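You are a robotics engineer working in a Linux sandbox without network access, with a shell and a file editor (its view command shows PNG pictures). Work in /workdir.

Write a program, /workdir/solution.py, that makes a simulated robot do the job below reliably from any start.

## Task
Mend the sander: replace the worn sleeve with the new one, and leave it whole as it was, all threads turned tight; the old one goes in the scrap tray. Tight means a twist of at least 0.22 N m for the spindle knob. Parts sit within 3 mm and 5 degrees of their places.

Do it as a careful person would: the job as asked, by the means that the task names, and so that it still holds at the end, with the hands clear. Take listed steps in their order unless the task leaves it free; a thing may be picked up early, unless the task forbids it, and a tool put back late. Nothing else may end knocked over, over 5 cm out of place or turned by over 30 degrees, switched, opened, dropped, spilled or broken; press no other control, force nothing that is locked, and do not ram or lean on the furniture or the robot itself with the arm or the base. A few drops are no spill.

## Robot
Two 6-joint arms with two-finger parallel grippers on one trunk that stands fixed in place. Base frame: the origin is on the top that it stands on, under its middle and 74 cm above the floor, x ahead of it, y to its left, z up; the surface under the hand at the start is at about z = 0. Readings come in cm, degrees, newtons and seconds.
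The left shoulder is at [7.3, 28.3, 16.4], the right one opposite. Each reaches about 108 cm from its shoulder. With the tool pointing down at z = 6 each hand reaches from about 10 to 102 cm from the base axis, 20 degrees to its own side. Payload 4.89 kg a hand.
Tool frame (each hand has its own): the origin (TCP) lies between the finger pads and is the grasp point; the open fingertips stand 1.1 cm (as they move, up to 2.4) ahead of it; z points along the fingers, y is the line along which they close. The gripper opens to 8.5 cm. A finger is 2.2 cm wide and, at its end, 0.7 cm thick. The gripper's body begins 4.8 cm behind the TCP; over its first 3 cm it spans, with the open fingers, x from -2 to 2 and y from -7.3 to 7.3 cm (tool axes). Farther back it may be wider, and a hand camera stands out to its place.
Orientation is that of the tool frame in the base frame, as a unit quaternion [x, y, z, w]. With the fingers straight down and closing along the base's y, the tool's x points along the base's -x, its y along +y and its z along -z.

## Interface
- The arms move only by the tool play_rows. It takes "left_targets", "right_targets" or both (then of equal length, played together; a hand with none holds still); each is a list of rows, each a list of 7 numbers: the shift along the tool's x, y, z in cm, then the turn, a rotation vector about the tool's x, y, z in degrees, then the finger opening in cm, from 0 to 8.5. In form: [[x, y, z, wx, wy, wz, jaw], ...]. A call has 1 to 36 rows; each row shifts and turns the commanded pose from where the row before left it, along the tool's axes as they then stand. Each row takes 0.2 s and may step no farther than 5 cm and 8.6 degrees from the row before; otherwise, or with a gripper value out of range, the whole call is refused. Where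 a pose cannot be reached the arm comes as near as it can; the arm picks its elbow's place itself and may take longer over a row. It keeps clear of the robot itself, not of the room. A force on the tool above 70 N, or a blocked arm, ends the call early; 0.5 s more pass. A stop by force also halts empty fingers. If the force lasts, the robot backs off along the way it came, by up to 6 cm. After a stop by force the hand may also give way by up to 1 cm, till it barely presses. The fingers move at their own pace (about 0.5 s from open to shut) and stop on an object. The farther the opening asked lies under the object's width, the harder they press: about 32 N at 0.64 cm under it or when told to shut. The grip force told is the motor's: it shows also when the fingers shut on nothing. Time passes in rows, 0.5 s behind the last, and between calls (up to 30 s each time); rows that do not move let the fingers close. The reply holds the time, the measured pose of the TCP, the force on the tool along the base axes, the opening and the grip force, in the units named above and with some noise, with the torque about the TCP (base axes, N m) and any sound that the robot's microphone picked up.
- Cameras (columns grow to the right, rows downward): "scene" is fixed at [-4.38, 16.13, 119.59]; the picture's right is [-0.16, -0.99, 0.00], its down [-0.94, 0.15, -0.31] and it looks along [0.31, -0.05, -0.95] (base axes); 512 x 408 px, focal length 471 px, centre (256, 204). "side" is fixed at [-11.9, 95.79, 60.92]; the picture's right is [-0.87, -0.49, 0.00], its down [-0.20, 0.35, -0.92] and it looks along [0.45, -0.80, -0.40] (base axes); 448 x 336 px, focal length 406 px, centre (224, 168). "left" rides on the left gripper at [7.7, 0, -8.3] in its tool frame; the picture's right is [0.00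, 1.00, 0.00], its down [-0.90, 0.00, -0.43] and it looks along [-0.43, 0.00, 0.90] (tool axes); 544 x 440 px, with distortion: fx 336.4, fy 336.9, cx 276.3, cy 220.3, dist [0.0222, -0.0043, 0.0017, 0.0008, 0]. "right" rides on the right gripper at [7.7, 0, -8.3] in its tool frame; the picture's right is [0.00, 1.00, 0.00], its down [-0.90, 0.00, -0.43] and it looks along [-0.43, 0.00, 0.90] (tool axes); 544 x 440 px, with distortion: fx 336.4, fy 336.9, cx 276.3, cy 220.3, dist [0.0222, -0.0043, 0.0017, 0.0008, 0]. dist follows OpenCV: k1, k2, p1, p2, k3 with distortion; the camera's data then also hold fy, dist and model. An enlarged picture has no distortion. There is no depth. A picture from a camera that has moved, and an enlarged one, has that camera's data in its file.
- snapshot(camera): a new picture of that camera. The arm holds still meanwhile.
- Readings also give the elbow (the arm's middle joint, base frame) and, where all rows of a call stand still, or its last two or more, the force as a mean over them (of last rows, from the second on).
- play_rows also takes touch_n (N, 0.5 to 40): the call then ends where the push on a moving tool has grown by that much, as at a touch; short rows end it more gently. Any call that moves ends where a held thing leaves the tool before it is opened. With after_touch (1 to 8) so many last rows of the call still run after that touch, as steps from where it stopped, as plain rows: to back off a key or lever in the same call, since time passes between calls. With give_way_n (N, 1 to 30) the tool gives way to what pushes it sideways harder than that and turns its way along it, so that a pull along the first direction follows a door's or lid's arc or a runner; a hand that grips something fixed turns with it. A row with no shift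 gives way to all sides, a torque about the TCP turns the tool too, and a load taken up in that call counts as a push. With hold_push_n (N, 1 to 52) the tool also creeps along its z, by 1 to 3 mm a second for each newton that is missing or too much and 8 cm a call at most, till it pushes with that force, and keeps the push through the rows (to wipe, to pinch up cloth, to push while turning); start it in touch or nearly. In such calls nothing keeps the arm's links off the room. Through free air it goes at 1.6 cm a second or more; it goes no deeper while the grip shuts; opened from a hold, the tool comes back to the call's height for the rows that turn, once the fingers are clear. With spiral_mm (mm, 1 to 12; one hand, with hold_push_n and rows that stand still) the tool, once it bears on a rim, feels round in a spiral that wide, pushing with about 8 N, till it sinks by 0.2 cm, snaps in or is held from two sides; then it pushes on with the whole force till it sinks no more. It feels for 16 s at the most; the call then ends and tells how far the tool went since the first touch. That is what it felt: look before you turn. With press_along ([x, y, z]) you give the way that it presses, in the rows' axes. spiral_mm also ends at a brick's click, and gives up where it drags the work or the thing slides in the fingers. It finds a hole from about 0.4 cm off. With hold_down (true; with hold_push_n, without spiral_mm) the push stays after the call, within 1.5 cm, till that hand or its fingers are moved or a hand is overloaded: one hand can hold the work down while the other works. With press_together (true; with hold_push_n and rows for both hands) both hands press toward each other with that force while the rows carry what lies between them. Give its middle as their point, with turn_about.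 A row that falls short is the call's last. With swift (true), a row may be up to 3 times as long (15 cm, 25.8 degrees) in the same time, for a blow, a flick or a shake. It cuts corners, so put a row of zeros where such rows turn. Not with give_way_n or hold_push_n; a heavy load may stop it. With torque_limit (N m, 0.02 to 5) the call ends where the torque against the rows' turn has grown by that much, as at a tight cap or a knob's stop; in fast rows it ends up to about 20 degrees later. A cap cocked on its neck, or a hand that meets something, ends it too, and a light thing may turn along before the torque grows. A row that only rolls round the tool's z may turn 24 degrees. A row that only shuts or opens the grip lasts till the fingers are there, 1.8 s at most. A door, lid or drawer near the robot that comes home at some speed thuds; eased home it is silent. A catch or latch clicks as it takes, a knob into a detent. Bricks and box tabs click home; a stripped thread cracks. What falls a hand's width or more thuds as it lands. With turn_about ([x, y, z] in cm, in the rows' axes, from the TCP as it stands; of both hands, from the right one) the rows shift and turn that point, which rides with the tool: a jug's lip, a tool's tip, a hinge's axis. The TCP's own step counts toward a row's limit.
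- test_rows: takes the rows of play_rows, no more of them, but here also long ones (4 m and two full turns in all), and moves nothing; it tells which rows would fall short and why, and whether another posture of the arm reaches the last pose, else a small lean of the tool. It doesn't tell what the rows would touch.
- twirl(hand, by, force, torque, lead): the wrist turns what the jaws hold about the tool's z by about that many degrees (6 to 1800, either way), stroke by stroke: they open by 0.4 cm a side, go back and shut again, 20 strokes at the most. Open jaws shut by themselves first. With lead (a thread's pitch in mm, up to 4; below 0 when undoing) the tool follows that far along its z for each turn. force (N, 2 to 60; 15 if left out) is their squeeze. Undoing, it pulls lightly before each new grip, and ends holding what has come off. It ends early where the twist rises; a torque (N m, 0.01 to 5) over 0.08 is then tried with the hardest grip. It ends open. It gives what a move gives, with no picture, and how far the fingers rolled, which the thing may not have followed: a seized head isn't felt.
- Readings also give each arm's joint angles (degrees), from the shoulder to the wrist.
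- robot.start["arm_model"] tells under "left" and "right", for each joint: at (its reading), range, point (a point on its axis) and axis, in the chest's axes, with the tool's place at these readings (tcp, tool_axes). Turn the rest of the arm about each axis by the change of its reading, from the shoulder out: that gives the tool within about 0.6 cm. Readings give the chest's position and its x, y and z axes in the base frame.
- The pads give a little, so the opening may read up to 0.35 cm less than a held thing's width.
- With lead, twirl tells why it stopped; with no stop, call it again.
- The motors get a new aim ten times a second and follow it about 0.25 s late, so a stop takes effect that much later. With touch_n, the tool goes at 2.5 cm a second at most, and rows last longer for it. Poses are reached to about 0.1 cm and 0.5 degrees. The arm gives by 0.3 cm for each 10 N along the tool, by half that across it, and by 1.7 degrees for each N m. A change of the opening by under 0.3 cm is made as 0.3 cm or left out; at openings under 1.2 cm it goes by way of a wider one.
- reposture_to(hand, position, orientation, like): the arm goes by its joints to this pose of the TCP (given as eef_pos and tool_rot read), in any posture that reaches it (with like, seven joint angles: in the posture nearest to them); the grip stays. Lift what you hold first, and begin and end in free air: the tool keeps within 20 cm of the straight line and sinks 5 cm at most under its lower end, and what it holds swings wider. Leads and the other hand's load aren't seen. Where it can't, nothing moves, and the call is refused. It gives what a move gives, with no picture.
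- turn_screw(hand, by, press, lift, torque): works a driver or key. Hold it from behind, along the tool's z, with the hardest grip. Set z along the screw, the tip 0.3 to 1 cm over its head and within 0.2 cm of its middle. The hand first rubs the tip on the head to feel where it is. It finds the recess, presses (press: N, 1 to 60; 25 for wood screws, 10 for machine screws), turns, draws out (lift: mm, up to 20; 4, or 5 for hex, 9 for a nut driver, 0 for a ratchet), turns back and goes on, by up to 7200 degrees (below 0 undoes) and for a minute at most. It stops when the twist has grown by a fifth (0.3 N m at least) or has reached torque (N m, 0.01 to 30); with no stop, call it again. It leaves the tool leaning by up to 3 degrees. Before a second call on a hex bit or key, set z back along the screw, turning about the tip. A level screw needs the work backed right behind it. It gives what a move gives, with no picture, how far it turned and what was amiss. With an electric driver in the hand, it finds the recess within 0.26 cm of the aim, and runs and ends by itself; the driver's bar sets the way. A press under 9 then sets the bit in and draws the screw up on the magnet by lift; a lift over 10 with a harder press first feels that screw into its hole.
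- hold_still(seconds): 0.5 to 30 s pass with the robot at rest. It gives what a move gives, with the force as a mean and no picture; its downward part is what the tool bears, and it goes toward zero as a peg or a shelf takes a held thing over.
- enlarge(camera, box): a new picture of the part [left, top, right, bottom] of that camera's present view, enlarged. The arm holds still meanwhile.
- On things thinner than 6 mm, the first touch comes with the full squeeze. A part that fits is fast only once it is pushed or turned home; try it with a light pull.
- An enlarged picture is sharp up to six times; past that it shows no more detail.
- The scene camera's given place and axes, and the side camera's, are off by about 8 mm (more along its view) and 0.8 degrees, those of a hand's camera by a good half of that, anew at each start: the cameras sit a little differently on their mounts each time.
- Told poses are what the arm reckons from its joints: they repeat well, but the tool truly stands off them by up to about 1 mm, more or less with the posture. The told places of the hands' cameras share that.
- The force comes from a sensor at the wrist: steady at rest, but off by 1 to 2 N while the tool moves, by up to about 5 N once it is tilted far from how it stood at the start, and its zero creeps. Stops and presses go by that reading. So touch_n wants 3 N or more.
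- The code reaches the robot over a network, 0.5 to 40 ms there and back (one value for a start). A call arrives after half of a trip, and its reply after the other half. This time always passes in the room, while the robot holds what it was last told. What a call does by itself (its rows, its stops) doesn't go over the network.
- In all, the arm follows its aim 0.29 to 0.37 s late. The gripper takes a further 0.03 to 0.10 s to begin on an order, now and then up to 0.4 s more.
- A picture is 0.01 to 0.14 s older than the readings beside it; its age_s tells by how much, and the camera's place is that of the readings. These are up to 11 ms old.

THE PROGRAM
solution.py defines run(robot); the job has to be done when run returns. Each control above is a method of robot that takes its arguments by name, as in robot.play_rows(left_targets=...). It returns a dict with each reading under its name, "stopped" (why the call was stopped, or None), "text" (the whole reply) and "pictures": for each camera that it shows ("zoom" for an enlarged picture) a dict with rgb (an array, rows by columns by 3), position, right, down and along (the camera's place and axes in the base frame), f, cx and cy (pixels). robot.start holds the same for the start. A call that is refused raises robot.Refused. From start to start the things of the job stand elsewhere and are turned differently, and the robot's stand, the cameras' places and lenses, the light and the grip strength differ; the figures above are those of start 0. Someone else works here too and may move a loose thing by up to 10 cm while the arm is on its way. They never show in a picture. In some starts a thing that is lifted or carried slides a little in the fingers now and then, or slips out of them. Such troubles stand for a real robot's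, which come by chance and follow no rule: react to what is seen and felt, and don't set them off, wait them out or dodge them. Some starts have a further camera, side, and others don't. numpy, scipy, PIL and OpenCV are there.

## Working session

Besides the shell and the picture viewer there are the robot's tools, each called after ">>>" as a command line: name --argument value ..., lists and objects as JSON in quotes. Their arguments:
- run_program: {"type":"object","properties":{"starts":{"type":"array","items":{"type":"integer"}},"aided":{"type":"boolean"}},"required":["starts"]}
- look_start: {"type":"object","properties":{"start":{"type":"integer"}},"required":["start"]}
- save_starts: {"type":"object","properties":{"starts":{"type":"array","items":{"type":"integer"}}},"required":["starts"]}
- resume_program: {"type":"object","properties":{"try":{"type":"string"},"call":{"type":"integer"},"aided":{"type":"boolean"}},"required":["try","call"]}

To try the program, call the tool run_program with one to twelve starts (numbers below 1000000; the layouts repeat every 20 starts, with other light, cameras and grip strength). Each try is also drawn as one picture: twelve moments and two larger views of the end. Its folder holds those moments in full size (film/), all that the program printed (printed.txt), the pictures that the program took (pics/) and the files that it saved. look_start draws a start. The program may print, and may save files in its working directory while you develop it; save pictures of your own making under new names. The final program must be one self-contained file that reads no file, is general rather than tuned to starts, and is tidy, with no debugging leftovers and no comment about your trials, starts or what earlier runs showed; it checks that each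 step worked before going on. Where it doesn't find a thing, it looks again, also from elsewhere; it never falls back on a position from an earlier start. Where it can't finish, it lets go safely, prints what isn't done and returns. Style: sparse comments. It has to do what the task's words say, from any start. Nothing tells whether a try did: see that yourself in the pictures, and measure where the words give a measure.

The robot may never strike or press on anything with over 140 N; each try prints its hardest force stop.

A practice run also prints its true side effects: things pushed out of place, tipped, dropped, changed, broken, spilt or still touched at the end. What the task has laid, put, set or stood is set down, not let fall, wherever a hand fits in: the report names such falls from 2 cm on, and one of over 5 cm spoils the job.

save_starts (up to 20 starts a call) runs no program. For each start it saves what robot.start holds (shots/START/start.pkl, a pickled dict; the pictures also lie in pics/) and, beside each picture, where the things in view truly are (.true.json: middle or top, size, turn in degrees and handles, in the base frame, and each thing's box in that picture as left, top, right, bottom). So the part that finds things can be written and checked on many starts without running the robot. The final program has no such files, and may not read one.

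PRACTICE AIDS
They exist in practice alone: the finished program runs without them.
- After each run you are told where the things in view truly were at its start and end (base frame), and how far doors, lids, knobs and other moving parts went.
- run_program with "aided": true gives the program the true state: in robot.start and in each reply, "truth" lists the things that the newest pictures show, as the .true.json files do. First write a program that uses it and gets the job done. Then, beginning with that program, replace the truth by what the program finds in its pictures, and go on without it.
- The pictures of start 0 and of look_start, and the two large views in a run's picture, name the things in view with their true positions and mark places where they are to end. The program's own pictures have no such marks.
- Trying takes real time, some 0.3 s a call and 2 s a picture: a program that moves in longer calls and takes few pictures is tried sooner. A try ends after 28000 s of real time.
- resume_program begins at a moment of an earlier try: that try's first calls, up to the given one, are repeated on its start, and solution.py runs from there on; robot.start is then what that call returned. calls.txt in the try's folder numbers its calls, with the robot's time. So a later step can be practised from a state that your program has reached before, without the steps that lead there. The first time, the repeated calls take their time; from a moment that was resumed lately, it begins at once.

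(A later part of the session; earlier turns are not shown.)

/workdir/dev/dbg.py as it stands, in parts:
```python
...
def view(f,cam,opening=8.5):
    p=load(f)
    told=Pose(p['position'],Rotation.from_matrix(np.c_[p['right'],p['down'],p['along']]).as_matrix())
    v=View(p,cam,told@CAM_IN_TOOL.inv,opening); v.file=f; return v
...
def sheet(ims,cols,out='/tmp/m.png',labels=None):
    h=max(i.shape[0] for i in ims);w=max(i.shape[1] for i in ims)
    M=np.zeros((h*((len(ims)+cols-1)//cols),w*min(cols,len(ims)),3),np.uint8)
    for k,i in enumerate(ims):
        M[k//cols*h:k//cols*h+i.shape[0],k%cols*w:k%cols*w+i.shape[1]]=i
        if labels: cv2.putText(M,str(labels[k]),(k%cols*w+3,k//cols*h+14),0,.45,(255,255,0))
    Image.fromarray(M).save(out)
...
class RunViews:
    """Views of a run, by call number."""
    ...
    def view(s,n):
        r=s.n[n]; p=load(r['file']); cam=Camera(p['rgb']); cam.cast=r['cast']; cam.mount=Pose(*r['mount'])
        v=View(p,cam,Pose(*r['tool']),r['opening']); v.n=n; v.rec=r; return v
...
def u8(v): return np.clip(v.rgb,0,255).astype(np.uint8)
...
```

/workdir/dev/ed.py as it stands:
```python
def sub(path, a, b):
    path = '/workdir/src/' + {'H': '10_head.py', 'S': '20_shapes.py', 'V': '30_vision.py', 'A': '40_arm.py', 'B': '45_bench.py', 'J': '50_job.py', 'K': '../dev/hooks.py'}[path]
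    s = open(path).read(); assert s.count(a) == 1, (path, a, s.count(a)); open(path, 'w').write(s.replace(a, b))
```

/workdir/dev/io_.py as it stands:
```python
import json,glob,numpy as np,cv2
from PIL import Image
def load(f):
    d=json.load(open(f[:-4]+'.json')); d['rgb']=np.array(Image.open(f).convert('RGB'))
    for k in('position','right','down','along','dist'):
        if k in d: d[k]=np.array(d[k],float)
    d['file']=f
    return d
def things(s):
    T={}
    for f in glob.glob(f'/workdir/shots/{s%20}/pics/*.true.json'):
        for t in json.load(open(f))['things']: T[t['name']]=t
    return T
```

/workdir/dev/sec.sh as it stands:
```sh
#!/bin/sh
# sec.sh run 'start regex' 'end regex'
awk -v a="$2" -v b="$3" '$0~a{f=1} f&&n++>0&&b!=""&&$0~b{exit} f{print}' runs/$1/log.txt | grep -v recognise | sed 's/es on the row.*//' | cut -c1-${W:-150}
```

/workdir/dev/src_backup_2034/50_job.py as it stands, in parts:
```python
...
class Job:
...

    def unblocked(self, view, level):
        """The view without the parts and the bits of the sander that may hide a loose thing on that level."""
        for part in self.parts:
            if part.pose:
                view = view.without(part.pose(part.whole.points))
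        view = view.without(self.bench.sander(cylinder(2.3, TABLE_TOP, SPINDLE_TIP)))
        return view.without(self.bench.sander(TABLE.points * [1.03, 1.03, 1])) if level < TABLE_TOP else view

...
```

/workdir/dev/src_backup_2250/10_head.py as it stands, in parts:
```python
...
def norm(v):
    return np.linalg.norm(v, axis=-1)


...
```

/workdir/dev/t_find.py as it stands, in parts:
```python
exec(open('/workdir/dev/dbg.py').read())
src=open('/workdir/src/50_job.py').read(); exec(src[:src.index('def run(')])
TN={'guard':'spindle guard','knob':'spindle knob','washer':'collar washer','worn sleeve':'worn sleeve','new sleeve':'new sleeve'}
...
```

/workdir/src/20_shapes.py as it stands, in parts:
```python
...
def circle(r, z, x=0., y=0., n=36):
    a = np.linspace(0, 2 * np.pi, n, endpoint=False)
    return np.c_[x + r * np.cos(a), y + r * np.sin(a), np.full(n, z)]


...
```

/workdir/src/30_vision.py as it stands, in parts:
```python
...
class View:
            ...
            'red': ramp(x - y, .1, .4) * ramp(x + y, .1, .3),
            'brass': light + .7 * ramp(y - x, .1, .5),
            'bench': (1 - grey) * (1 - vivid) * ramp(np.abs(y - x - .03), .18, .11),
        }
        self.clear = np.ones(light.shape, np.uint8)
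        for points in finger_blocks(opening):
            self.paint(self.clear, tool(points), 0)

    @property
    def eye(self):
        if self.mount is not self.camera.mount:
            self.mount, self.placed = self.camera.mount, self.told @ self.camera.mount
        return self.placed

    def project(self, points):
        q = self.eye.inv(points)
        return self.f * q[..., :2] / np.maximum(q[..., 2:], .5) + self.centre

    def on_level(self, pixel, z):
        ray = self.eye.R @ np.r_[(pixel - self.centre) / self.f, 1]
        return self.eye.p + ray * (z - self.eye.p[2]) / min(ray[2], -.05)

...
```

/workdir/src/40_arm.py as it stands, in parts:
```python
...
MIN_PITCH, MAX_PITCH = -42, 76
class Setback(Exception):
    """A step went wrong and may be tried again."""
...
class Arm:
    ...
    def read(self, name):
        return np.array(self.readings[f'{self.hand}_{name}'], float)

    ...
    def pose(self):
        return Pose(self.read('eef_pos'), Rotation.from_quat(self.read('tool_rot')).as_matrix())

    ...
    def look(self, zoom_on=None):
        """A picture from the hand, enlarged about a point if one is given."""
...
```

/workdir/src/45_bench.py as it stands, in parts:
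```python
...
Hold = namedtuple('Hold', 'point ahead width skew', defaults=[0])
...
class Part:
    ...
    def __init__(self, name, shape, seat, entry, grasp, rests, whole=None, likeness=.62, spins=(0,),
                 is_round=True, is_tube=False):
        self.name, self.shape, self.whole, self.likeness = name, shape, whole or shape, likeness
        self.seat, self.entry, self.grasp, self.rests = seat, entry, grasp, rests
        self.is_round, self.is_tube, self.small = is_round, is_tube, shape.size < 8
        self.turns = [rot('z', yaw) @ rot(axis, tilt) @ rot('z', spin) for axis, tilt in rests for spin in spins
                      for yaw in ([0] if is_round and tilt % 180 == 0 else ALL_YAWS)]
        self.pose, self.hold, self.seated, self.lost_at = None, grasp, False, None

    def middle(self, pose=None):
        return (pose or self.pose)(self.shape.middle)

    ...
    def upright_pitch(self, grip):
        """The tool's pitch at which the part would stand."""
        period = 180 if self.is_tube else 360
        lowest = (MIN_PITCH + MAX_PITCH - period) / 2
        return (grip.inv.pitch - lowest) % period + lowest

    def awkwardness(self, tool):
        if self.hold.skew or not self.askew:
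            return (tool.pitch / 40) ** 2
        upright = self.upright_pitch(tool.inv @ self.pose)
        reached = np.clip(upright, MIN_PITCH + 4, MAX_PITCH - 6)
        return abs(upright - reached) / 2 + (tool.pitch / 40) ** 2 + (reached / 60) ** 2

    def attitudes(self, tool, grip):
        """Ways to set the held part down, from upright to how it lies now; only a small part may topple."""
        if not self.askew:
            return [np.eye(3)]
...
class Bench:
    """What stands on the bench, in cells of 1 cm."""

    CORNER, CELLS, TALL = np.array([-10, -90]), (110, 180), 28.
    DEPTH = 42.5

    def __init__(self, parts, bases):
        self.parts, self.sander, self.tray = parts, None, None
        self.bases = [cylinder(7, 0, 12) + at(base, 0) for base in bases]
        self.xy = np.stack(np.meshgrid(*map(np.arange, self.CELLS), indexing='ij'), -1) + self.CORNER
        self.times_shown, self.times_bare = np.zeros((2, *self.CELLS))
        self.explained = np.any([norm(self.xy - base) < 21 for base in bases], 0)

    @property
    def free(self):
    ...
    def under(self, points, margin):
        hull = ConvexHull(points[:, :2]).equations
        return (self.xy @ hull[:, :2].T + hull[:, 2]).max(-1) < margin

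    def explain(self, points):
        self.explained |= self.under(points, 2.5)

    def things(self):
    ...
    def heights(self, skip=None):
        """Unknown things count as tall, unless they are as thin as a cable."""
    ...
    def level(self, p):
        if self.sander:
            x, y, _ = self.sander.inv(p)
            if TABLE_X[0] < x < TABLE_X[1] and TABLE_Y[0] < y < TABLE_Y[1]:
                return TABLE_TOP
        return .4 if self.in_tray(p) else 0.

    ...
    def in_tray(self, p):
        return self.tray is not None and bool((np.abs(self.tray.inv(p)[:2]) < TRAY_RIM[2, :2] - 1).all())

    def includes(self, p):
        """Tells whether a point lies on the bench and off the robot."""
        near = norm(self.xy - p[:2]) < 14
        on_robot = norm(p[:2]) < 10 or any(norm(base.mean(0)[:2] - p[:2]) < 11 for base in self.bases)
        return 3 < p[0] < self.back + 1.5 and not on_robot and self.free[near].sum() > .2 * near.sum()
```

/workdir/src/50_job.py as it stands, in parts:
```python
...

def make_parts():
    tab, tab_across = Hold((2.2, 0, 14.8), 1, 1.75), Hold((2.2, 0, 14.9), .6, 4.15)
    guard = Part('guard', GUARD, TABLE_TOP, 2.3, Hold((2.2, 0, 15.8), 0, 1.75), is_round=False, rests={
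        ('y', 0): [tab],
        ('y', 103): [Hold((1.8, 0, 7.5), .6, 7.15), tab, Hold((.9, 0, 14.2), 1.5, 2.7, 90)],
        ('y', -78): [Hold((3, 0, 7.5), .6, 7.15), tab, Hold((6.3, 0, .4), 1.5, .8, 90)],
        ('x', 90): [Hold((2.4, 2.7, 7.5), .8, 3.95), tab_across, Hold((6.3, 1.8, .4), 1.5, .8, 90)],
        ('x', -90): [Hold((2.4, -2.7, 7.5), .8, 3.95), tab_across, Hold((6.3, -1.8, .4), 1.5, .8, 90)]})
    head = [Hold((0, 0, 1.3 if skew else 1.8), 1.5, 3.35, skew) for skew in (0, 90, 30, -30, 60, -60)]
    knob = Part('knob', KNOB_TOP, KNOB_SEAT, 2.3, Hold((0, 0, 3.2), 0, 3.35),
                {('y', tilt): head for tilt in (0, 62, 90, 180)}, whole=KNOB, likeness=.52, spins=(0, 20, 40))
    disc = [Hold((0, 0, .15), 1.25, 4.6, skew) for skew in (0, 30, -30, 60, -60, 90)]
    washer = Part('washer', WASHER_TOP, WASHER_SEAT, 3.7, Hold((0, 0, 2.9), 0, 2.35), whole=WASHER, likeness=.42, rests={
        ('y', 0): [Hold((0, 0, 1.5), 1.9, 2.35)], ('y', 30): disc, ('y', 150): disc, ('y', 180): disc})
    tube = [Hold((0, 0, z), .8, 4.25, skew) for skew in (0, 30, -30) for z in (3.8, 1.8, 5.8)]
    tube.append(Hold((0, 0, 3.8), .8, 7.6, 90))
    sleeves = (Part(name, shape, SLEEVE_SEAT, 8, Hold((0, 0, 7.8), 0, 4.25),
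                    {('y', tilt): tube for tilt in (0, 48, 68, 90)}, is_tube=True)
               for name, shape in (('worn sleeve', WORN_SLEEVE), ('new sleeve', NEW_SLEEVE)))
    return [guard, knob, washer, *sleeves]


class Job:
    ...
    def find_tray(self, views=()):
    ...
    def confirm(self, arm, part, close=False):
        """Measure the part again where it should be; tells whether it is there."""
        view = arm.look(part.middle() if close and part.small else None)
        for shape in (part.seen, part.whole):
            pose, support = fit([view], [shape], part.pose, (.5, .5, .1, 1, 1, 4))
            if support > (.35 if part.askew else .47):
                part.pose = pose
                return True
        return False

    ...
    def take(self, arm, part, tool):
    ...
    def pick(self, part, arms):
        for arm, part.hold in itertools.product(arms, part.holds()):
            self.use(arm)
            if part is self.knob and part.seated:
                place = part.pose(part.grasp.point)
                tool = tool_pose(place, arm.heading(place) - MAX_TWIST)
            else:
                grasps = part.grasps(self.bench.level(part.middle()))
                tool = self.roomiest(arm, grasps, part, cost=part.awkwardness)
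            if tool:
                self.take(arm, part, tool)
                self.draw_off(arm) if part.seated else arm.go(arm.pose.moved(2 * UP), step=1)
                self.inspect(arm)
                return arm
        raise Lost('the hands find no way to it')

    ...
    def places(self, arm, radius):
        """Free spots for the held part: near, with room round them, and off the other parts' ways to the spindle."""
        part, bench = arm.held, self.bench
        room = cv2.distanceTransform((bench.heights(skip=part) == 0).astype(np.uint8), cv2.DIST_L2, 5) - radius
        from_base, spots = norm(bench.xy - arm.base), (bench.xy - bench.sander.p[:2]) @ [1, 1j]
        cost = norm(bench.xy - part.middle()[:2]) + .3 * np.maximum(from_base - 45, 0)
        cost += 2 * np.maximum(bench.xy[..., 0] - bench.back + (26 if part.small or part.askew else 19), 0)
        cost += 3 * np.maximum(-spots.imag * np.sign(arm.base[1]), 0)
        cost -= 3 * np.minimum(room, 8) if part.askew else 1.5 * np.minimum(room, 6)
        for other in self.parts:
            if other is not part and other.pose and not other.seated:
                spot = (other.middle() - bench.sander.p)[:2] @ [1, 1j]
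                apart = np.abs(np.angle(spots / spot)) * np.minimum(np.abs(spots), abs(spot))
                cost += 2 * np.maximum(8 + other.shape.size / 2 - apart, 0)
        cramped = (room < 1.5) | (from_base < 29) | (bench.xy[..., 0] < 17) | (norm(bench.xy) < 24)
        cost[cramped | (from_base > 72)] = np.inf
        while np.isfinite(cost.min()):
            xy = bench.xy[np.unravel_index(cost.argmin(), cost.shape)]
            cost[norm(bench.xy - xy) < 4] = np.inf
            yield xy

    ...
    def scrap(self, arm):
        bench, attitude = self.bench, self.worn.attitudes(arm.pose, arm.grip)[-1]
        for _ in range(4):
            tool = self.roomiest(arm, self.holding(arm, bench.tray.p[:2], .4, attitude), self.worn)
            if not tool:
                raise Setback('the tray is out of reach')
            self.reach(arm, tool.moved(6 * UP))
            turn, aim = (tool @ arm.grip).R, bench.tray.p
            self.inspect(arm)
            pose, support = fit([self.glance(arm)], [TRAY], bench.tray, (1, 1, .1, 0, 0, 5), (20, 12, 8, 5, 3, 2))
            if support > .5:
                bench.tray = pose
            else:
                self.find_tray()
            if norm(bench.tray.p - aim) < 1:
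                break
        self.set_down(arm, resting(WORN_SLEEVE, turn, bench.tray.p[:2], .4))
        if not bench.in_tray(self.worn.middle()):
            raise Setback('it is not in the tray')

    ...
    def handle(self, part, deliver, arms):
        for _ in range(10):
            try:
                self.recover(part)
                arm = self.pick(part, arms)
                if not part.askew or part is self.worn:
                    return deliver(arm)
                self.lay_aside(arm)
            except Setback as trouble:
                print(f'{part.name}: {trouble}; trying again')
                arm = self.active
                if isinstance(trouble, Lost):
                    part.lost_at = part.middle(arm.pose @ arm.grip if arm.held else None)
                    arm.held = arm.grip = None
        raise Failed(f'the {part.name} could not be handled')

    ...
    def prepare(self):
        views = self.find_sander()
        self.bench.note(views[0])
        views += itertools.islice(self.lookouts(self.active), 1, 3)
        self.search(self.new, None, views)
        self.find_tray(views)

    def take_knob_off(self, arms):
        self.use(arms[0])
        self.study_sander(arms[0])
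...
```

View /tmp/m.png

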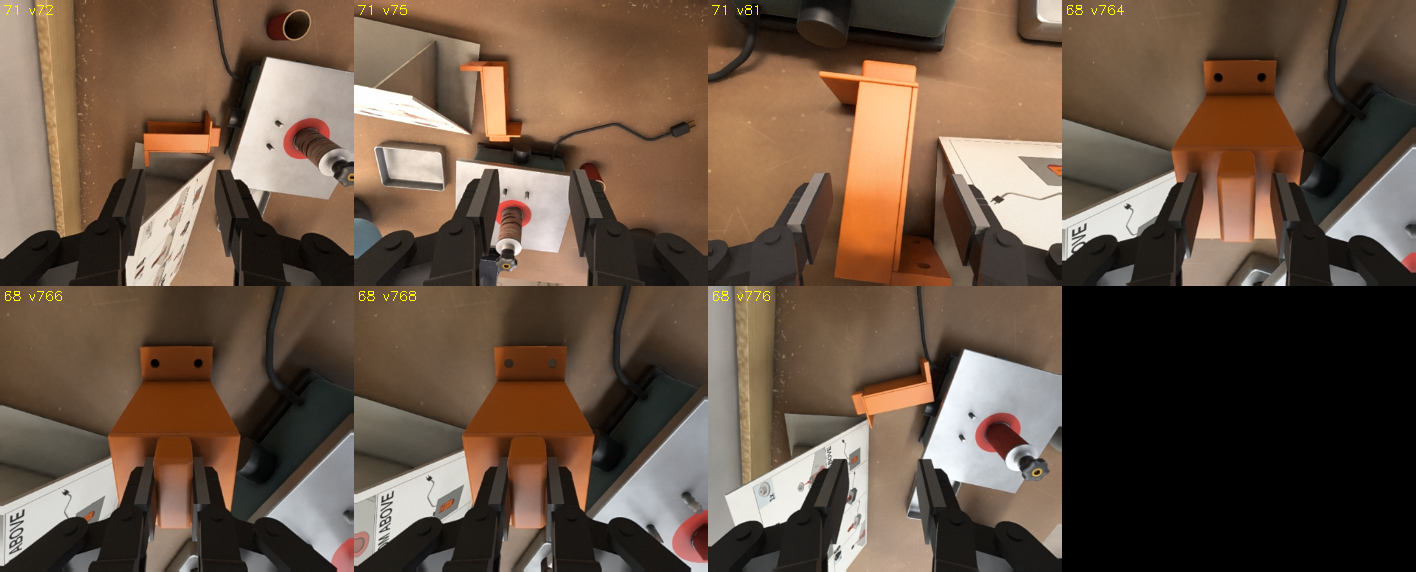

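```bash
cd /workdir && W=185 dev/sec.sh 025_start73 'DROP new' 'search new sleeve.*XXXX' | grep -v "fit examine" | grep -v "   #" | head -24; cat > /tmp/t2.py <<'E'
exec(open('/workdir/dev/dbg.py').read())
ims=[];L=[]
fs=sorted(glob.glob('/workdir/runs/025_start73/pics/*_right.png'))[-3:]
for f in fs: ims.append(load(f)['rgb']); L.append(f[-14:])
for run,k in (('025_start65',-2),('025_start79',-1)):
    R=RunViews(run); rs=[r for r in R.recs if 'file' in r and not r['zoom']]; ims.append(u8(R.view(rs[k]['n']))); L.append(run)
ims.append(load('/workdir/start0/pics/000_side.png')['rgb']); L.append('side')
sheet(ims,3,labels=L)
E
python3 /tmp/t2.py
```

```text
 329.4 DROP new sleeve at [ 23.19 -10.22  19.14]
 329.4 PRINT new sleeve: injected drop at [ 23. -10.  11.]; trying again
 331.8 > search new sleeve [ 23.2  -10.17  14.98] 
 331.8 > examine new sleeve [ 23.2  -10.17   3.8 ]
 336.8 < examine True
 336.8 > search knob [ 34.01 -15.92   1.19] 
 336.8 > examine knob [ 34.01 -15.92   1.18]
 344.7 < examine True
 344.7   roomiest right new sleeve 24 map 9 yaw 90 pitch 0 twist 52 crowd 0.0
 344.7 > take right new sleeve [ 22.59 -12.08   7.77] y90.0 t180.0 pitch 0
 352.2   fit confirm new sleeve v319 sup 0.96 [ 22.57 -12.07   0.05] y0.9 t0.3 d [-0.    0.    0.08] ERR [-0.02  0.01  0.05] tilt 0
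 357.9   fit confirm new sleeve v325 sup 0.09 [ 22.61 -12.06   0.05] y1.0 t0.4 d [0.03 0.01 0.  ] ERR [ 7.52 -4.48  0.05] tilt 0
 357.9   fit confirm new sleeve v325 sup 0.09 [ 22.61 -12.06   0.05] y1.0 t0.4 d [0.03 0.01 0.  ] ERR [ 7.52 -4.48  0.05] tilt 0
 357.9 PRINT new sleeve: it has moved; trying again
 359.4 > search new sleeve [ 22.58 -12.09   3.85] 
 359.4 > examine new sleeve [ 22.58 -12.09   3.8 ]
 365.1 < examine False
 369.3 > examine new sleeve [15.08 -7.79  3.8 ]
 375.7 < examine True
 375.7   roomiest right new sleeve 24 map 10 yaw -150 pitch 0 twist 157 crowd 0.0
 375.7 > take right new sleeve [15.08 -7.63  7.74] y-150.0 t180.0 pitch 0
 378.2   fit confirm new sleeve v349 sup 0.71 [15.08 -7.63  0.02] y0.9 t0.3 d [0.04 0.01 0.08] ERR [-0.   -0.02  0.02] tilt 0
 384.0   fit confirm new sleeve v355 sup 0.43 [15.12 -7.61  0.06] y0.7 t0.1 d [0.03 0.02 0.04] ERR [ 0.02 -0.    0.06] tilt 0
 384.0   fit confirm new sleeve v355 sup 0.43 [15.12 -7.61  0.06] y0.7 t0.1 d [0.03 0.02 0.04] ERR [ 0.02 -0.    0.06] tilt 0
```

View /tmp/m.png

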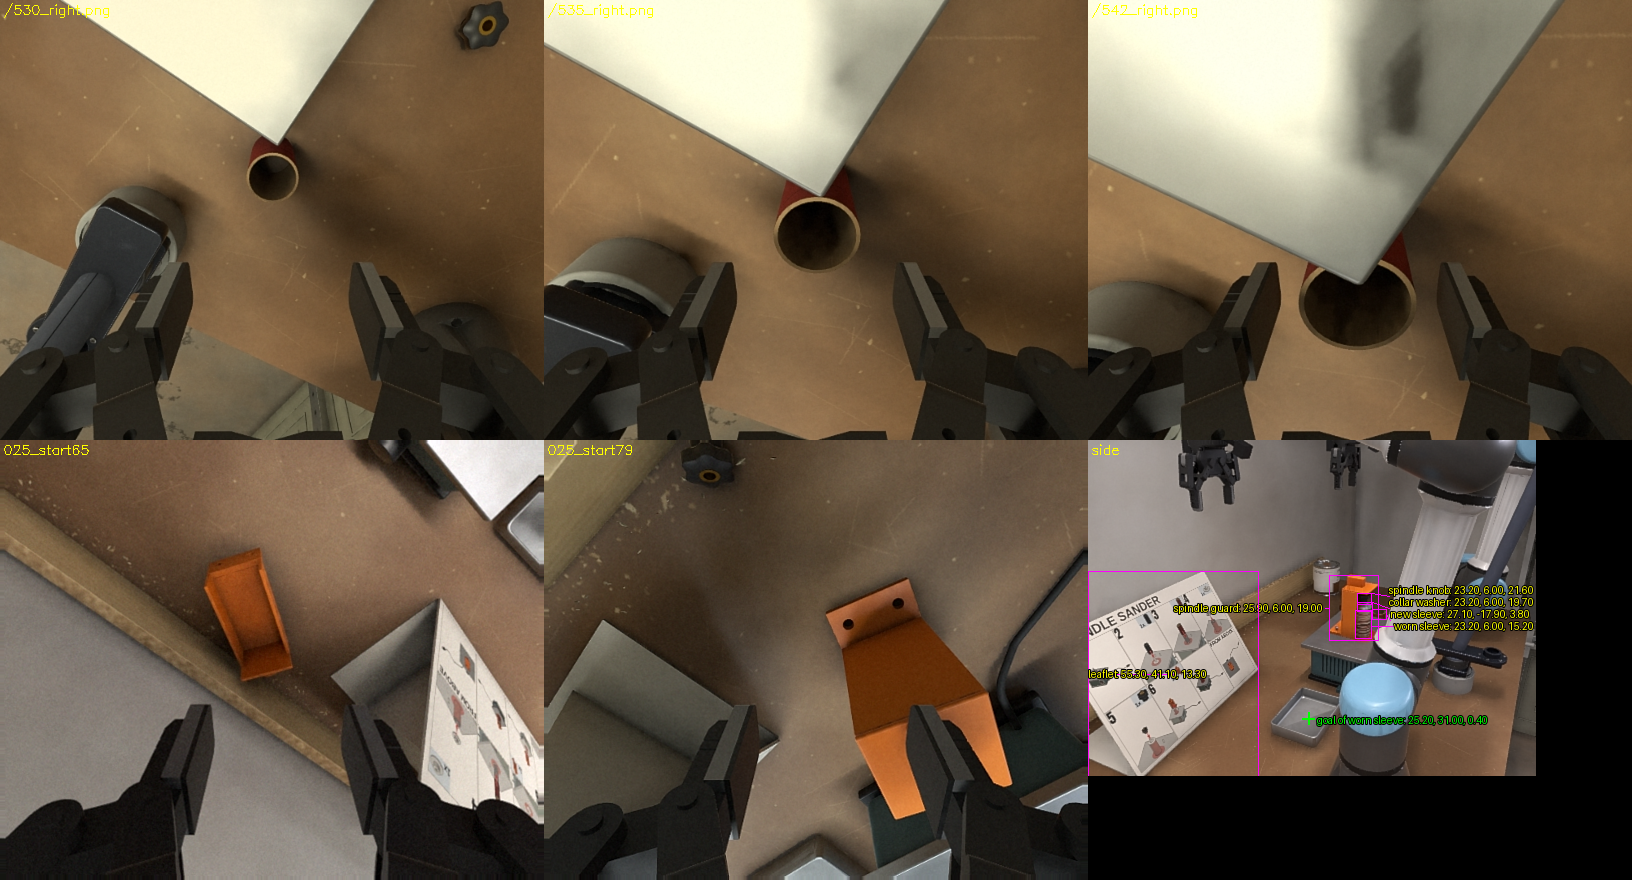

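```bash
cd /workdir && cat > /tmp/t2.py <<'E'
exec(open('/workdir/dev/dbg.py').read())
ims=[];L=[]
for run,k in (('025_start65',-2),('025_start65',-1),('025_start79',-2),('025_start79',-1),('024_start63',-1),('024_start63',-2)):
    R=RunViews(run); rs=[r for r in R.recs if 'file' in r and not r['zoom']]; v=R.view(rs[k]['n']); im=u8(v).copy()
    c=[f for r in R.recs for f in r['fits'] if f[0]=='sander'][-1][3][0]
    for dx,z,col in ((42.5,0,(255,0,0)),(44,0,(0,255,0)),(46,0,(0,255,255)),(44,8,(255,0,255)),(46,8,(255,255,0))):
        for y in np.arange(-40,40,1.):
            u=v.project(np.array([c[0]+dx,c[1]+y,z])); cv2.circle(im,tuple(int(a) for a in u.round()),1,col,-1)
    ims.append(im); L.append(run)
sheet(ims,3,labels=L)
E
python3 /tmp/t2.py
```

```text
(no output)
```

View /tmp/m.png

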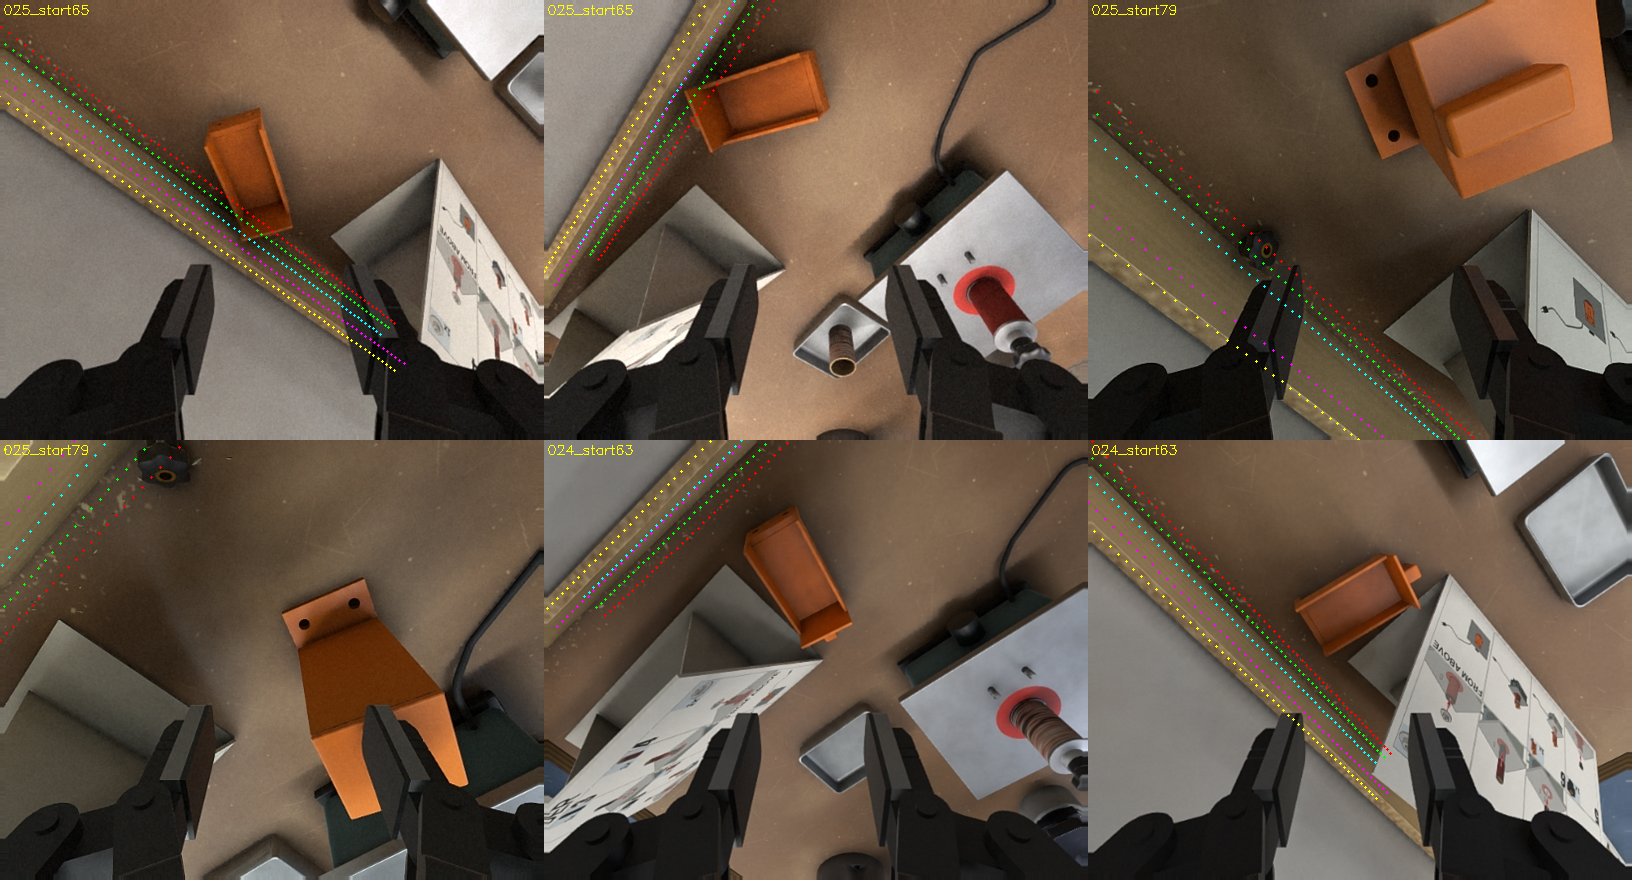

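```bash
cd /workdir && PYTHONPATH=dev python3 - <<'E'
from ed import sub
sub('B','DEPTH = 42.5','DEPTH = 44.')
sub('B','return 3 < p[0] < self.back + 1.5 and','return 3 < p[0] < self.back and')
sub('B','''    def unblocked(self, view, level):
        """The view without the parts and the bits of the sander that may hide a loose thing on that level."""
        for part in self.parts:
            for points in (part.pose(solid.points) for solid in part.whole.hiders if part.pose):''','''    def unblocked(self, view, level, skip=None):
        """The view without the parts and the bits of the sander that may hide a loose thing on that level."""
        for part in self.parts:
            for points in (part.pose(solid.points) for solid in part.whole.hiders if part.pose and part is not skip):''')
sub('B','''        self.explained = np.any([norm(self.xy - base) < 21 for base in bases], 0)
''','''        self.explained = np.any([norm(self.xy - base) < 21 for base in bases], 0)
        self.taken = np.zeros(self.CELLS, bool)
''')
sub('B','''        self.explained |= self.under(points, 2.5)
''','''        """Put what the pictures show round these points down to a known thing."""
        self.explained |= self.under(points, 2.5) & ~self.taken

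    def settle(self):
        """The tall things seen so far stay where they are, even if a part comes to lie against them."""
        self.taken = (self.heights() == self.TALL) & (self.times_shown > 1)
''')
sub('J','''        self.find_tray(views)

''','''        self.find_tray(views)
        self.bench.settle()

''')
sub('J','''        view = arm.look(part.middle() if close and part.small else None)
        for shape''','''        view = arm.look(part.middle() if close and part.small else None)
        view = self.bench.unblocked(view, self.bench.level(part.middle()), skip=part)
        for shape''')
sub('J','''        room = cv2.distanceTransform((bench.heights(skip=part) == 0).astype(np.uint8), cv2.DIST_L2, 5) - radius
''','''        heights = bench.heights(skip=part)
        room, from_tall = (cv2.distanceTransform((heights < limit).astype(np.uint8), cv2.DIST_L2, 5) - radius
                           for limit in (1, bench.TALL))
''')
sub('J','''        cost += 2 * np.maximum(bench.xy[..., 0] - bench.back + (26 if part.small or part.askew else 19), 0)
''','''        cost += 2 * np.maximum((20 if part.small or part.askew else 15) - from_tall, 0)
''')
sub('B','''    @property
    def seen(self):''','''    @property
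    def leans(self):
        return 10 < self.pose.tilt % 90 < 80

    @property
    def seen(self):''')
sub('J','if not part.askew or part is self.worn:','if not part.askew or part is self.worn and not part.leans:')
sub('J','''        if not bench.in_tray(self.worn.middle()):
            raise Setback('it is not in the tray')''','''        if self.worn.leans or not bench.in_tray(self.worn.middle()):
            raise Setback('it is not well in the tray')''')
sub('B','''        self.pose, self.hold, self.seated, self.lost_at = None, grasp, False, None
''','''        self.pose, self.hold, self.seated, self.lost_at, self.tried = None, grasp, False, None, []
''')
sub('B','''    def awkwardness(self, tool):
        if self.hold.skew or not self.askew:
            return (tool.pitch / 40) ** 2
        upright = self.upright_pitch(tool.inv @ self.pose)
        reached = np.clip(upright, MIN_PITCH + 4, MAX_PITCH - 6)
        return abs(upright - reached) / 2 + (tool.pitch / 40) ** 2 + (reached / 60) ** 2
''','''    def awkwardness(self, tool):
        """Grows with the hand's lean, with the lean needed to stand the part up, and with like tries before."""
        repeats = sum(norm(tool.p - other.p) < 1.5 and np.trace(tool.R.T @ other.R) > 2.5 for other in self.tried)
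        cost = 4 * repeats + (tool.pitch / 40) ** 2
        if self.hold.skew or not self.askew:
            return cost
        upright = self.upright_pitch(tool.inv @ self.pose)
        reached = np.clip(upright, MIN_PITCH + 4, MAX_PITCH - 6)
        return cost + abs(upright - reached) / 2 + (reached / 60) ** 2
''')
sub('J','''            if tool:
                self.take(arm, part, tool)''','''            if tool:
                part.tried.append(tool)
                self.take(arm, part, tool)''')
s=open('src/50_job.py').read()
a=s.index("        ('y', 103): [Hold"); b=s.index("    head = [")
s=s[:a]+'''        ('y', 103): [*along(1.8, 0, .6, 7.15), tab, Hold((.9, 0, 14.2), 1.5, 2.7, 90)],
        ('y', -78): [*along(3, 0, .6, 7.15), tab, Hold((6.3, 0, .4), 1.5, .8, 90)],
        ('x', 90): [*along(2.4, 2.7, .8, 3.95), tab_across, Hold((6.3, 1.8, .4), 1.5, .8, 90)],
        ('x', -90): [*along(2.4, -2.7, .8, 3.95), tab_across, Hold((6.3, -1.8, .4), 1.5, .8, 90)]})
'''+s[b:]
s=s.replace('''def make_parts():
''','''def make_parts():
    def along(x, y, ahead, width):
        return [Hold((x, y, z), ahead, width) for z in (7.5, 10.5, 4)]

''')
open('src/50_job.py','w').write(s)
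E
./build.sh dev/hooks.py dev/x_slip.py; grep -n "TALL" src/*.py
```

```text
1617 solution.py
src/45_bench.py:104:    CORNER, CELLS, TALL = np.array([-10, -90]), (110, 180), 28.
src/45_bench.py:159:        self.taken = (self.heights() == self.TALL) & (self.times_shown > 1)
src/45_bench.py:178:        heights[cv2.morphologyEx(unknown.astype(np.uint8), cv2.MORPH_OPEN, np.ones((5, 5), np.uint8)) > 0] = self.TALL
src/50_job.py:386:                           for limit in (1, bench.TALL))
```

>>> run_program --starts '[63,65,71,73,79,80,82,86,87,89,90,92]' --aided true

```text
start 63: the program ran to its end; ended at 640 s after 570 calls; force stops 0; side effects: none; picture: runs/026_start63/film.png
truly, at the start (base frame, cm): new sleeve middle [40.6, -38.6, 3.8], turned -49.0 degrees; collar washer middle [33.2, -4.0, 19.7], turned -90.0 degrees; spindle guard middle [35.9, -4.0, 19.0], turned -90.0 degrees; spindle knob middle [33.2, -4.0, 21.6], turned -90.0 degrees; worn sleeve middle [33.2, -4.0, 15.2], turned -90.0 degrees; scrap top [35.2, 21.0, 0.4], turned -87.0 degrees
truly, at the end (base frame, cm): new sleeve middle [33.2, -4.0, 15.2], turned 12.0 degrees; collar washer middle [33.2, -4.0, 19.7], turned -143.0 degrees; spindle guard middle [35.9, -4.0, 19.0], turned -90.0 degrees; spindle knob middle [33.2, -4.0, 21.6], turned -40.0 degrees; worn sleeve middle [35.3, 21.0, 4.2], turned -60.0 degrees
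71s guard: injected drop at [53. -5.  9.]; trying again
394s knob: injected drop at [33. -5. 24.]; trying again
    knob true ([11.5, -5.7, 1.5], 63) found (array([11.5, -5.7,  1.5]), 63) 
634s The sander is mended.

start 65: the program ran to its end; ended at 671 s after 570 calls; force stops 0; side effects: none; picture: runs/026_start65/film.png
truly, at the start (base frame, cm): new sleeve middle [38.8, -45.2, 3.8], turned -10.0 degrees; collar washer middle [28.2, -9.0, 19.7], turned -90.0 degrees; spindle guard middle [30.9, -9.0, 19.0], turned -90.0 degrees; spindle knob middle [28.2, -9.0, 21.6], turned -90.0 degrees; worn sleeve middle [28.2, -9.0, 15.2], turned -90.0 degrees; scrap top [30.2, 16.0, 0.4], turned -87.0 degrees; wood stain tin middle [63.7, -58.0, 5.9], turned -54.0 degrees
truly, at the end (base frame, cm): new sleeve middle [28.2, -9.0, 15.2], turned 51.0 degrees; collar washer middle [28.1, -9.0, 19.7], turned -155.0 degrees; spindle guard middle [30.9, -9.0, 19.0], turned -90.0 degrees; spindle knob middle [28.2, -9.0, 21.6], turned 66.0 degrees; worn sleeve middle [30.4, 16.0, 4.2], turned -60.0 degrees; scrap top [30.2, 16.0, 0.4], turned -87.0 degrees
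73s guard: injected drop at [ 47. -10.   9.]; trying again
528s guard: injected drop at [ 50. -10.   9.]; trying again
    guard true ([66.2, -5.0, 3.4], 103) found (array([66.2, -4.9,  3.5]), 103) 
    guard true ([57.0, -9.1, 3.4], 103) found (array([57. , -9. ,  3.4]), 103) 
666s The sander is mended.

start 71: the program ran to its end; ended at 740 s after 723 calls; force stops 0; side effects: sp scrap was pushed out of place; sp worn was dropped, not set down; picture: runs/026_start71/film.png
truly, at the start (base frame, cm): new sleeve middle [30.1, -21.1, 3.8], turned -37.0 degrees; collar washer middle [23.2, -4.0, 19.7], turned -90.0 degrees; spindle guard middle [25.9, -4.0, 19.0], turned -90.0 degrees; spindle knob middle [23.2, -4.0, 21.6], turned -90.0 degrees; worn sleeve middle [23.2, -4.0, 15.2], turned -90.0 degrees; scrap top [25.2, 21.0, 0.4], turned -87.0 degrees; wood stain tin middle [58.7, -53.0, 5.9], turned -54.0 degrees
truly, at the end (base frame, cm): rubber drum middle [23.2, -4.0, 15.2], turned -90.0 degrees; new sleeve middle [23.2, -4.0, 15.2], turned -6.0 degrees; collar washer middle [23.2, -4.0, 19.7], turned 170.0 degrees; spindle guard middle [25.9, -4.0, 19.0], turned -90.0 degrees; spindle knob middle [23.2, -4.0, 21.6], turned 63.0 degrees; worn sleeve middle [22.2, 17.8, 3.0], turned -8.0 degrees; scrap top [23.7, 15.7, 1.0], turned 78.0 degrees; leaflet middle [45.9, 28.2, 13.3], turned -92.0 degrees
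275s worn sleeve: injected drop at [25. 18. 12.]; trying again
    worn sleeve true ([27.4, 21.2, 2.6], 90) found (array([27.2, 21.1,  2.5]), 88) 
    worn sleeve true ([22.2, 17.8, 3.0], 94) found (array([22.3, 17.9,  2.4]), 89) 
436s washer: injected drop at [ 27. -14.  15.]; trying again
    washer true ([35.3, -34.4, 0.7], 180) found (array([ 35.3, -34.4,   0.7]), 178) 
734s The sander is mended.

start 73: the program ran to its end; ended at 780 s after 727 calls; force stops 0; side effects: none; picture: runs/026_start73/film.png
truly, at the start (base frame, cm): new sleeve middle [19.8, -20.7, 3.8], turned -130.0 degrees; collar washer middle [28.2, 6.0, 19.7], turned -90.0 degrees; spindle guard middle [30.9, 6.0, 19.0], turned -90.0 degrees; spindle knob middle [28.2, 6.0, 21.6], turned -90.0 degrees; worn sleeve middle [28.2, 6.0, 15.2], turned -90.0 degrees; scrap top [30.2, 31.0, 0.4], turned -87.0 degrees; leaflet middle [54.7, 45.0, 13.3], turned -86.0 degrees
truly, at the end (base frame, cm): new sleeve middle [28.1, 6.0, 15.2], turned -120.0 degrees; collar washer middle [28.2, 6.0, 19.7], turned 162.0 degrees; spindle guard middle [30.9, 6.0, 19.0], turned -90.0 degrees; spindle knob middle [28.2, 6.0, 21.6], turned 154.0 degrees; worn sleeve middle [30.2, 31.0, 4.2], turned -46.0 degrees; scrap top [30.2, 31.0, 0.4], turned -87.0 degrees; leaflet middle [54.7, 45.0, 13.3], turned -86.0 degrees
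347s new sleeve: injected drop at [ 23. -10.  11.]; trying again
415s washer: it has moved; trying again
482s knob: injected drop at [31. -6. 13.]; trying again
    knob true ([36.2, -7.2, 1.6], 90) found (array([36.3, -7.2,  1.7]), 90) 
510s knob: the fingers are empty; trying again
    knob true ([30.7, -14.1, 1.2], 180) found (array([ 30.7, -14.1,   1.3]), 179) 
    knob true ([31.2, -16.9, 1.5], 63) found (array([ 31.2, -16.9,   1.4]), 63) 
775s The sander is mended.

start 79: the program ran to its end; ended at 728 s after 646 calls; force stops 0; side effects: none; picture: runs/026_start79/film.png
truly, at the start (base frame, cm): new sleeve middle [34.7, -13.7, 3.8], turned -101.0 degrees; collar washer middle [28.2, 6.0, 19.7], turned -90.0 degrees; spindle guard middle [30.9, 6.0, 19.0], turned -90.0 degrees; spindle knob middle [28.2, 6.0, 21.6], turned -90.0 degrees; worn sleeve middle [28.2, 6.0, 15.2], turned -90.0 degrees; scrap top [30.2, 31.0, 0.4], turned -87.0 degrees
truly, at the end (base frame, cm): new sleeve middle [28.2, 6.0, 15.2], turned -84.0 degrees; collar washer middle [28.2, 6.0, 19.7], turned -37.0 degrees; spindle guard middle [30.9, 6.1, 19.0], turned -90.0 degrees; spindle knob middle [28.2, 6.0, 21.6], turned -60.0 degrees; worn sleeve middle [30.2, 31.0, 4.2], turned -63.0 degrees; scrap top [30.2, 31.0, 0.4], turned -87.0 degrees; leaflet middle [55.5, 40.3, 13.3], turned -81.0 degrees
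186s knob: injected drop at [26. -1. 20.]; trying again
    knob true ([46.0, -11.1, 1.7], 92) found (array([ 46.1, -11.1,   1.8]), 93) 
470s worn sleeve: injected drop at [29. 14. 16.]; trying again
722s The sander is mended.

start 80: the program ran to its end; ended at 276 s after 233 calls; force stops 0; side effects: none; picture: runs/026_start80/film.png
truly, at the start (base frame, cm): new sleeve middle [27.1, -17.9, 3.8], turned -77.0 degrees; collar washer middle [23.2, 6.0, 19.7], turned -90.0 degrees; spindle guard middle [25.9, 6.0, 19.0], turned -90.0 degrees; spindle knob middle [23.2, 6.0, 21.6], turned -90.0 degrees; worn sleeve middle [23.2, 6.0, 15.2], turned -90.0 degrees; scrap top [25.2, 31.0, 0.4], turned -87.0 degrees; leaflet middle [55.3, 41.1, 13.3], turned -85.0 degrees
truly, at the end (base frame, cm): rubber drum middle [23.2, 6.0, 15.2], turned -90.0 degrees; new sleeve middle [27.1, -17.9, 3.8], turned -77.0 degrees; collar washer middle [19.0, -15.9, 0.7], turned -142.0 degrees; spindle guard middle [47.0, -0.9, 7.8], turned -106.0 degrees; spindle knob middle [36.0, -15.0, 1.2], turned 12.0 degrees; worn sleeve middle [23.2, 6.0, 15.2], turned -90.0 degrees; scrap top [25.2, 31.0, 0.4], turned -87.0 degrees; leaflet middle [55.3, 41.1, 13.3], turned -85.0 degrees
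270s Not done: scrap the worn sleeve and what follows (the sander could not be measured).

start 82: the program ran to its end; ended at 619 s after 603 calls; force stops 0; side effects: none; picture: runs/026_start82/film.png
truly, at the start (base frame, cm): new sleeve middle [19.3, -21.0, 3.8], turned 95.0 degrees; collar washer middle [23.2, 6.0, 19.7], turned -90.0 degrees; spindle guard middle [25.9, 6.0, 19.0], turned -90.0 degrees; spindle knob middle [23.2, 6.0, 21.6], turned -90.0 degrees; worn sleeve middle [23.2, 6.0, 15.2], turned -90.0 degrees; scrap top [25.2, 31.0, 0.4], turned -87.0 degrees; leaflet middle [53.8, 45.9, 13.3], turned -88.0 degrees
truly, at the end (base frame, cm): new sleeve middle [23.2, 5.9, 15.2], turned 122.0 degrees; collar washer middle [23.3, 6.0, 19.7], turned -30.0 degrees; spindle guard middle [26.0, 6.1, 19.0], turned -90.0 degrees; spindle knob middle [23.2, 6.0, 21.6], turned 73.0 degrees; worn sleeve middle [25.2, 31.0, 4.2], turned -25.0 degrees; scrap top [25.2, 31.0, 0.4], turned -87.0 degrees; leaflet middle [53.8, 45.9, 13.3], turned -88.0 degrees
63s guard: injected drop at [37.  5. 13.]; trying again
    guard true ([56.2, -2.2, 3.6], 90) found (array([56.2, -2.2,  3.6]), 90) 
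    guard true ([52.0, 5.9, 3.6], 90) found (array([52. ,  5.9,  3.7]), 90) 
373s worn sleeve: injected drop at [24. 13. 20.]; trying again
613s The sander is mended.

start 86: the program ran to its end; ended at 601 s after 531 calls; force stops 0; side effects: none; picture: runs/026_start86/film.png
truly, at the start (base frame, cm): new sleeve middle [43.3, -22.9, 3.8], turned -113.0 degrees; collar washer middle [33.2, -4.0, 19.7], turned -90.0 degrees; spindle guard middle [35.9, -4.0, 19.0], turned -90.0 degrees; spindle knob middle [33.2, -4.0, 21.6], turned -90.0 degrees; worn sleeve middle [33.2, -4.0, 15.2], turned -90.0 degrees; scrap top [35.2, 21.0, 0.4], turned -87.0 degrees
truly, at the end (base frame, cm): new sleeve middle [33.1, -4.0, 15.2], turned -74.0 degrees; collar washer middle [33.2, -4.0, 19.7], turned -121.0 degrees; spindle guard middle [36.0, -4.0, 19.0], turned -90.0 degrees; spindle knob middle [33.2, -4.0, 21.6], turned 109.0 degrees; worn sleeve middle [35.2, 21.0, 4.2], turned -68.0 degrees; scrap top [35.2, 21.0, 0.4], turned -87.0 degrees
224s washer: injected drop at [ 19. -16.   8.]; trying again
559s guard: injected drop at [ 55. -11.   9.]; trying again
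596s The sander is mended.

start 87: the program ran to its end; ended at 701 s after 619 calls; force stops 0; side effects: none; picture: runs/026_start87/film.png
truly, at the start (base frame, cm): new sleeve middle [28.6, -15.9, 3.8], turned 172.0 degrees; collar washer middle [33.2, 1.0, 19.7], turned -90.0 degrees; spindle guard middle [35.9, 1.0, 19.0], turned -90.0 degrees; spindle knob middle [33.2, 1.0, 21.6], turned -90.0 degrees; worn sleeve middle [33.2, 1.0, 15.2], turned -90.0 degrees; scrap top [35.2, 26.0, 0.4], turned -87.0 degrees
truly, at the end (base frame, cm): new sleeve middle [33.3, 1.0, 15.2], turned -179.0 degrees; collar washer middle [33.2, 1.0, 19.7], turned 164.0 degrees; spindle guard middle [35.9, 1.0, 19.0], turned -91.0 degrees; spindle knob middle [33.2, 1.0, 21.6], turned -15.0 degrees; worn sleeve middle [35.2, 26.0, 4.2], turned -45.0 degrees
67s guard: injected drop at [55. -6.  9.]; trying again
    guard true ([56.6, 9.9, 3.4], 103) found (array([56.6,  9.9,  3.4]), 103) 
    guard true ([62.1, -1.0, 3.4], 103) found (array([62.1, -1. ,  3.4]), 103) 
496s knob: injected drop at [ 43. -18.   9.]; trying again
    knob true ([42.4, -19.8, 1.5], 62) found (array([ 42.4, -19.7,   1.5]), 61) 
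695s The sander is mended.

start 89: the program ran to its end; ended at 748 s after 676 calls; force stops 0; side effects: none; picture: runs/026_start89/film.png
truly, at the start (base frame, cm): new sleeve middle [14.5, -22.1, 3.8], turned 126.0 degrees; collar washer middle [23.2, -4.0, 19.7], turned -90.0 degrees; spindle guard middle [25.9, -4.0, 19.0], turned -90.0 degrees; worn sleeve middle [23.2, -4.0, 15.2], turned -90.0 degrees; scrap top [25.2, 21.0, 0.4], turned -87.0 degrees
truly, at the end (base frame, cm): new sleeve middle [23.2, -4.0, 15.2], turned 146.0 degrees; collar washer middle [23.2, -3.9, 19.7], turned -144.0 degrees; spindle guard middle [25.9, -4.0, 19.0], turned -90.0 degrees; spindle knob middle [23.2, -4.0, 21.6], turned 79.0 degrees; worn sleeve middle [25.4, 21.0, 4.2], turned -41.0 degrees; scrap top [25.2, 21.0, 0.4], turned -87.0 degrees; leaflet middle [46.4, 27.5, 13.3], turned -92.0 degrees
336s washer: injected drop at [ 26. -10.  20.]; trying again
400s knob: injected drop at [ 28. -23.   9.]; trying again
    knob true ([34.6, -17.9, 1.2], 180) found (array([ 34.6, -17.9,   1.2]), 179) 
    knob true ([31.9, -25.6, 1.5], 63) found (array([ 31.9, -25.5,   1.6]), 63) 
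644s guard: it slipped out of the fingers; trying again
    guard true ([44.7, -9.4, 3.9], 78) found (array([44.7, -9.3,  4. ]), 77) 
706s guard: the fingers are empty; trying again
743s The sander is mended.

start 90: the program ran to its end; ended at 644 s after 599 calls; force stops 0; side effects: none; picture: runs/026_start90/film.png
truly, at the start (base frame, cm): new sleeve middle [39.1, -28.4, 3.8], turned 163.0 degrees; collar washer middle [28.2, -4.0, 19.7], turned -90.0 degrees; spindle guard middle [30.9, -4.0, 19.0], turned -90.0 degrees; spindle knob middle [28.2, -4.0, 21.6], turned -90.0 degrees; worn sleeve middle [28.2, -4.0, 15.2], turned -90.0 degrees; scrap top [30.2, 21.0, 0.4], turned -87.0 degrees
truly, at the end (base frame, cm): new sleeve middle [28.2, -4.0, 15.2], turned -169.0 degrees; collar washer middle [28.2, -4.0, 19.7], turned -136.0 degrees; spindle guard middle [30.9, -4.0, 19.0], turned -90.0 degrees; spindle knob middle [28.2, -4.0, 21.6], turned 61.0 degrees; worn sleeve middle [30.2, 21.0, 4.2], turned -31.0 degrees; scrap top [30.2, 21.0, 0.4], turned -87.0 degrees; leaflet middle [55.1, 33.9, 13.3], turned -87.0 degrees
68s guard: injected drop at [46. -6.  9.]; trying again
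    guard true ([60.2, -27.9, 3.4], 103) found (array([ 60.2, -27.9,   3.5]), 103) 
420s washer: it slipped out of the fingers; trying again
599s guard: injected drop at [ 55. -20.   9.]; trying again
639s The sander is mended.

start 92: the program ran to its end; ended at 768 s after 612 calls; force stops 0; side effects: none; picture: runs/026_start92/film.png
truly, at the start (base frame, cm): new sleeve middle [17.7, -19.1, 3.8], turned -76.0 degrees; collar washer middle [23.2, 1.0, 19.7], turned -90.0 degrees; spindle guard middle [25.9, 1.0, 19.0], turned -90.0 degrees; spindle knob middle [23.2, 1.0, 21.6], turned -90.0 degrees; worn sleeve middle [23.2, 1.0, 15.2], turned -90.0 degrees; scrap top [25.2, 26.0, 0.4], turned -87.0 degrees
truly, at the end (base frame, cm): new sleeve middle [17.7, -19.1, 3.8], turned -76.0 degrees; collar washer middle [23.2, 1.0, 19.7], turned -90.0 degrees; spindle guard middle [48.0, -7.0, 7.8], turned -105.0 degrees; spindle knob middle [-3.3, -14.9, 1.5], turned -65.0 degrees; worn sleeve middle [23.2, 1.0, 15.2], turned -90.0 degrees; scrap top [25.2, 26.0, 0.4], turned -87.0 degrees; leaflet middle [47.6, 35.9, 13.3], turned -81.0 degrees
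192s knob: injected drop at [26. -7. 18.]; trying again
    knob true ([-3.3, -14.9, 1.5], 62) found None 
761s Not done: take the knob off and what follows (the knob is nowhere to be seen).
```

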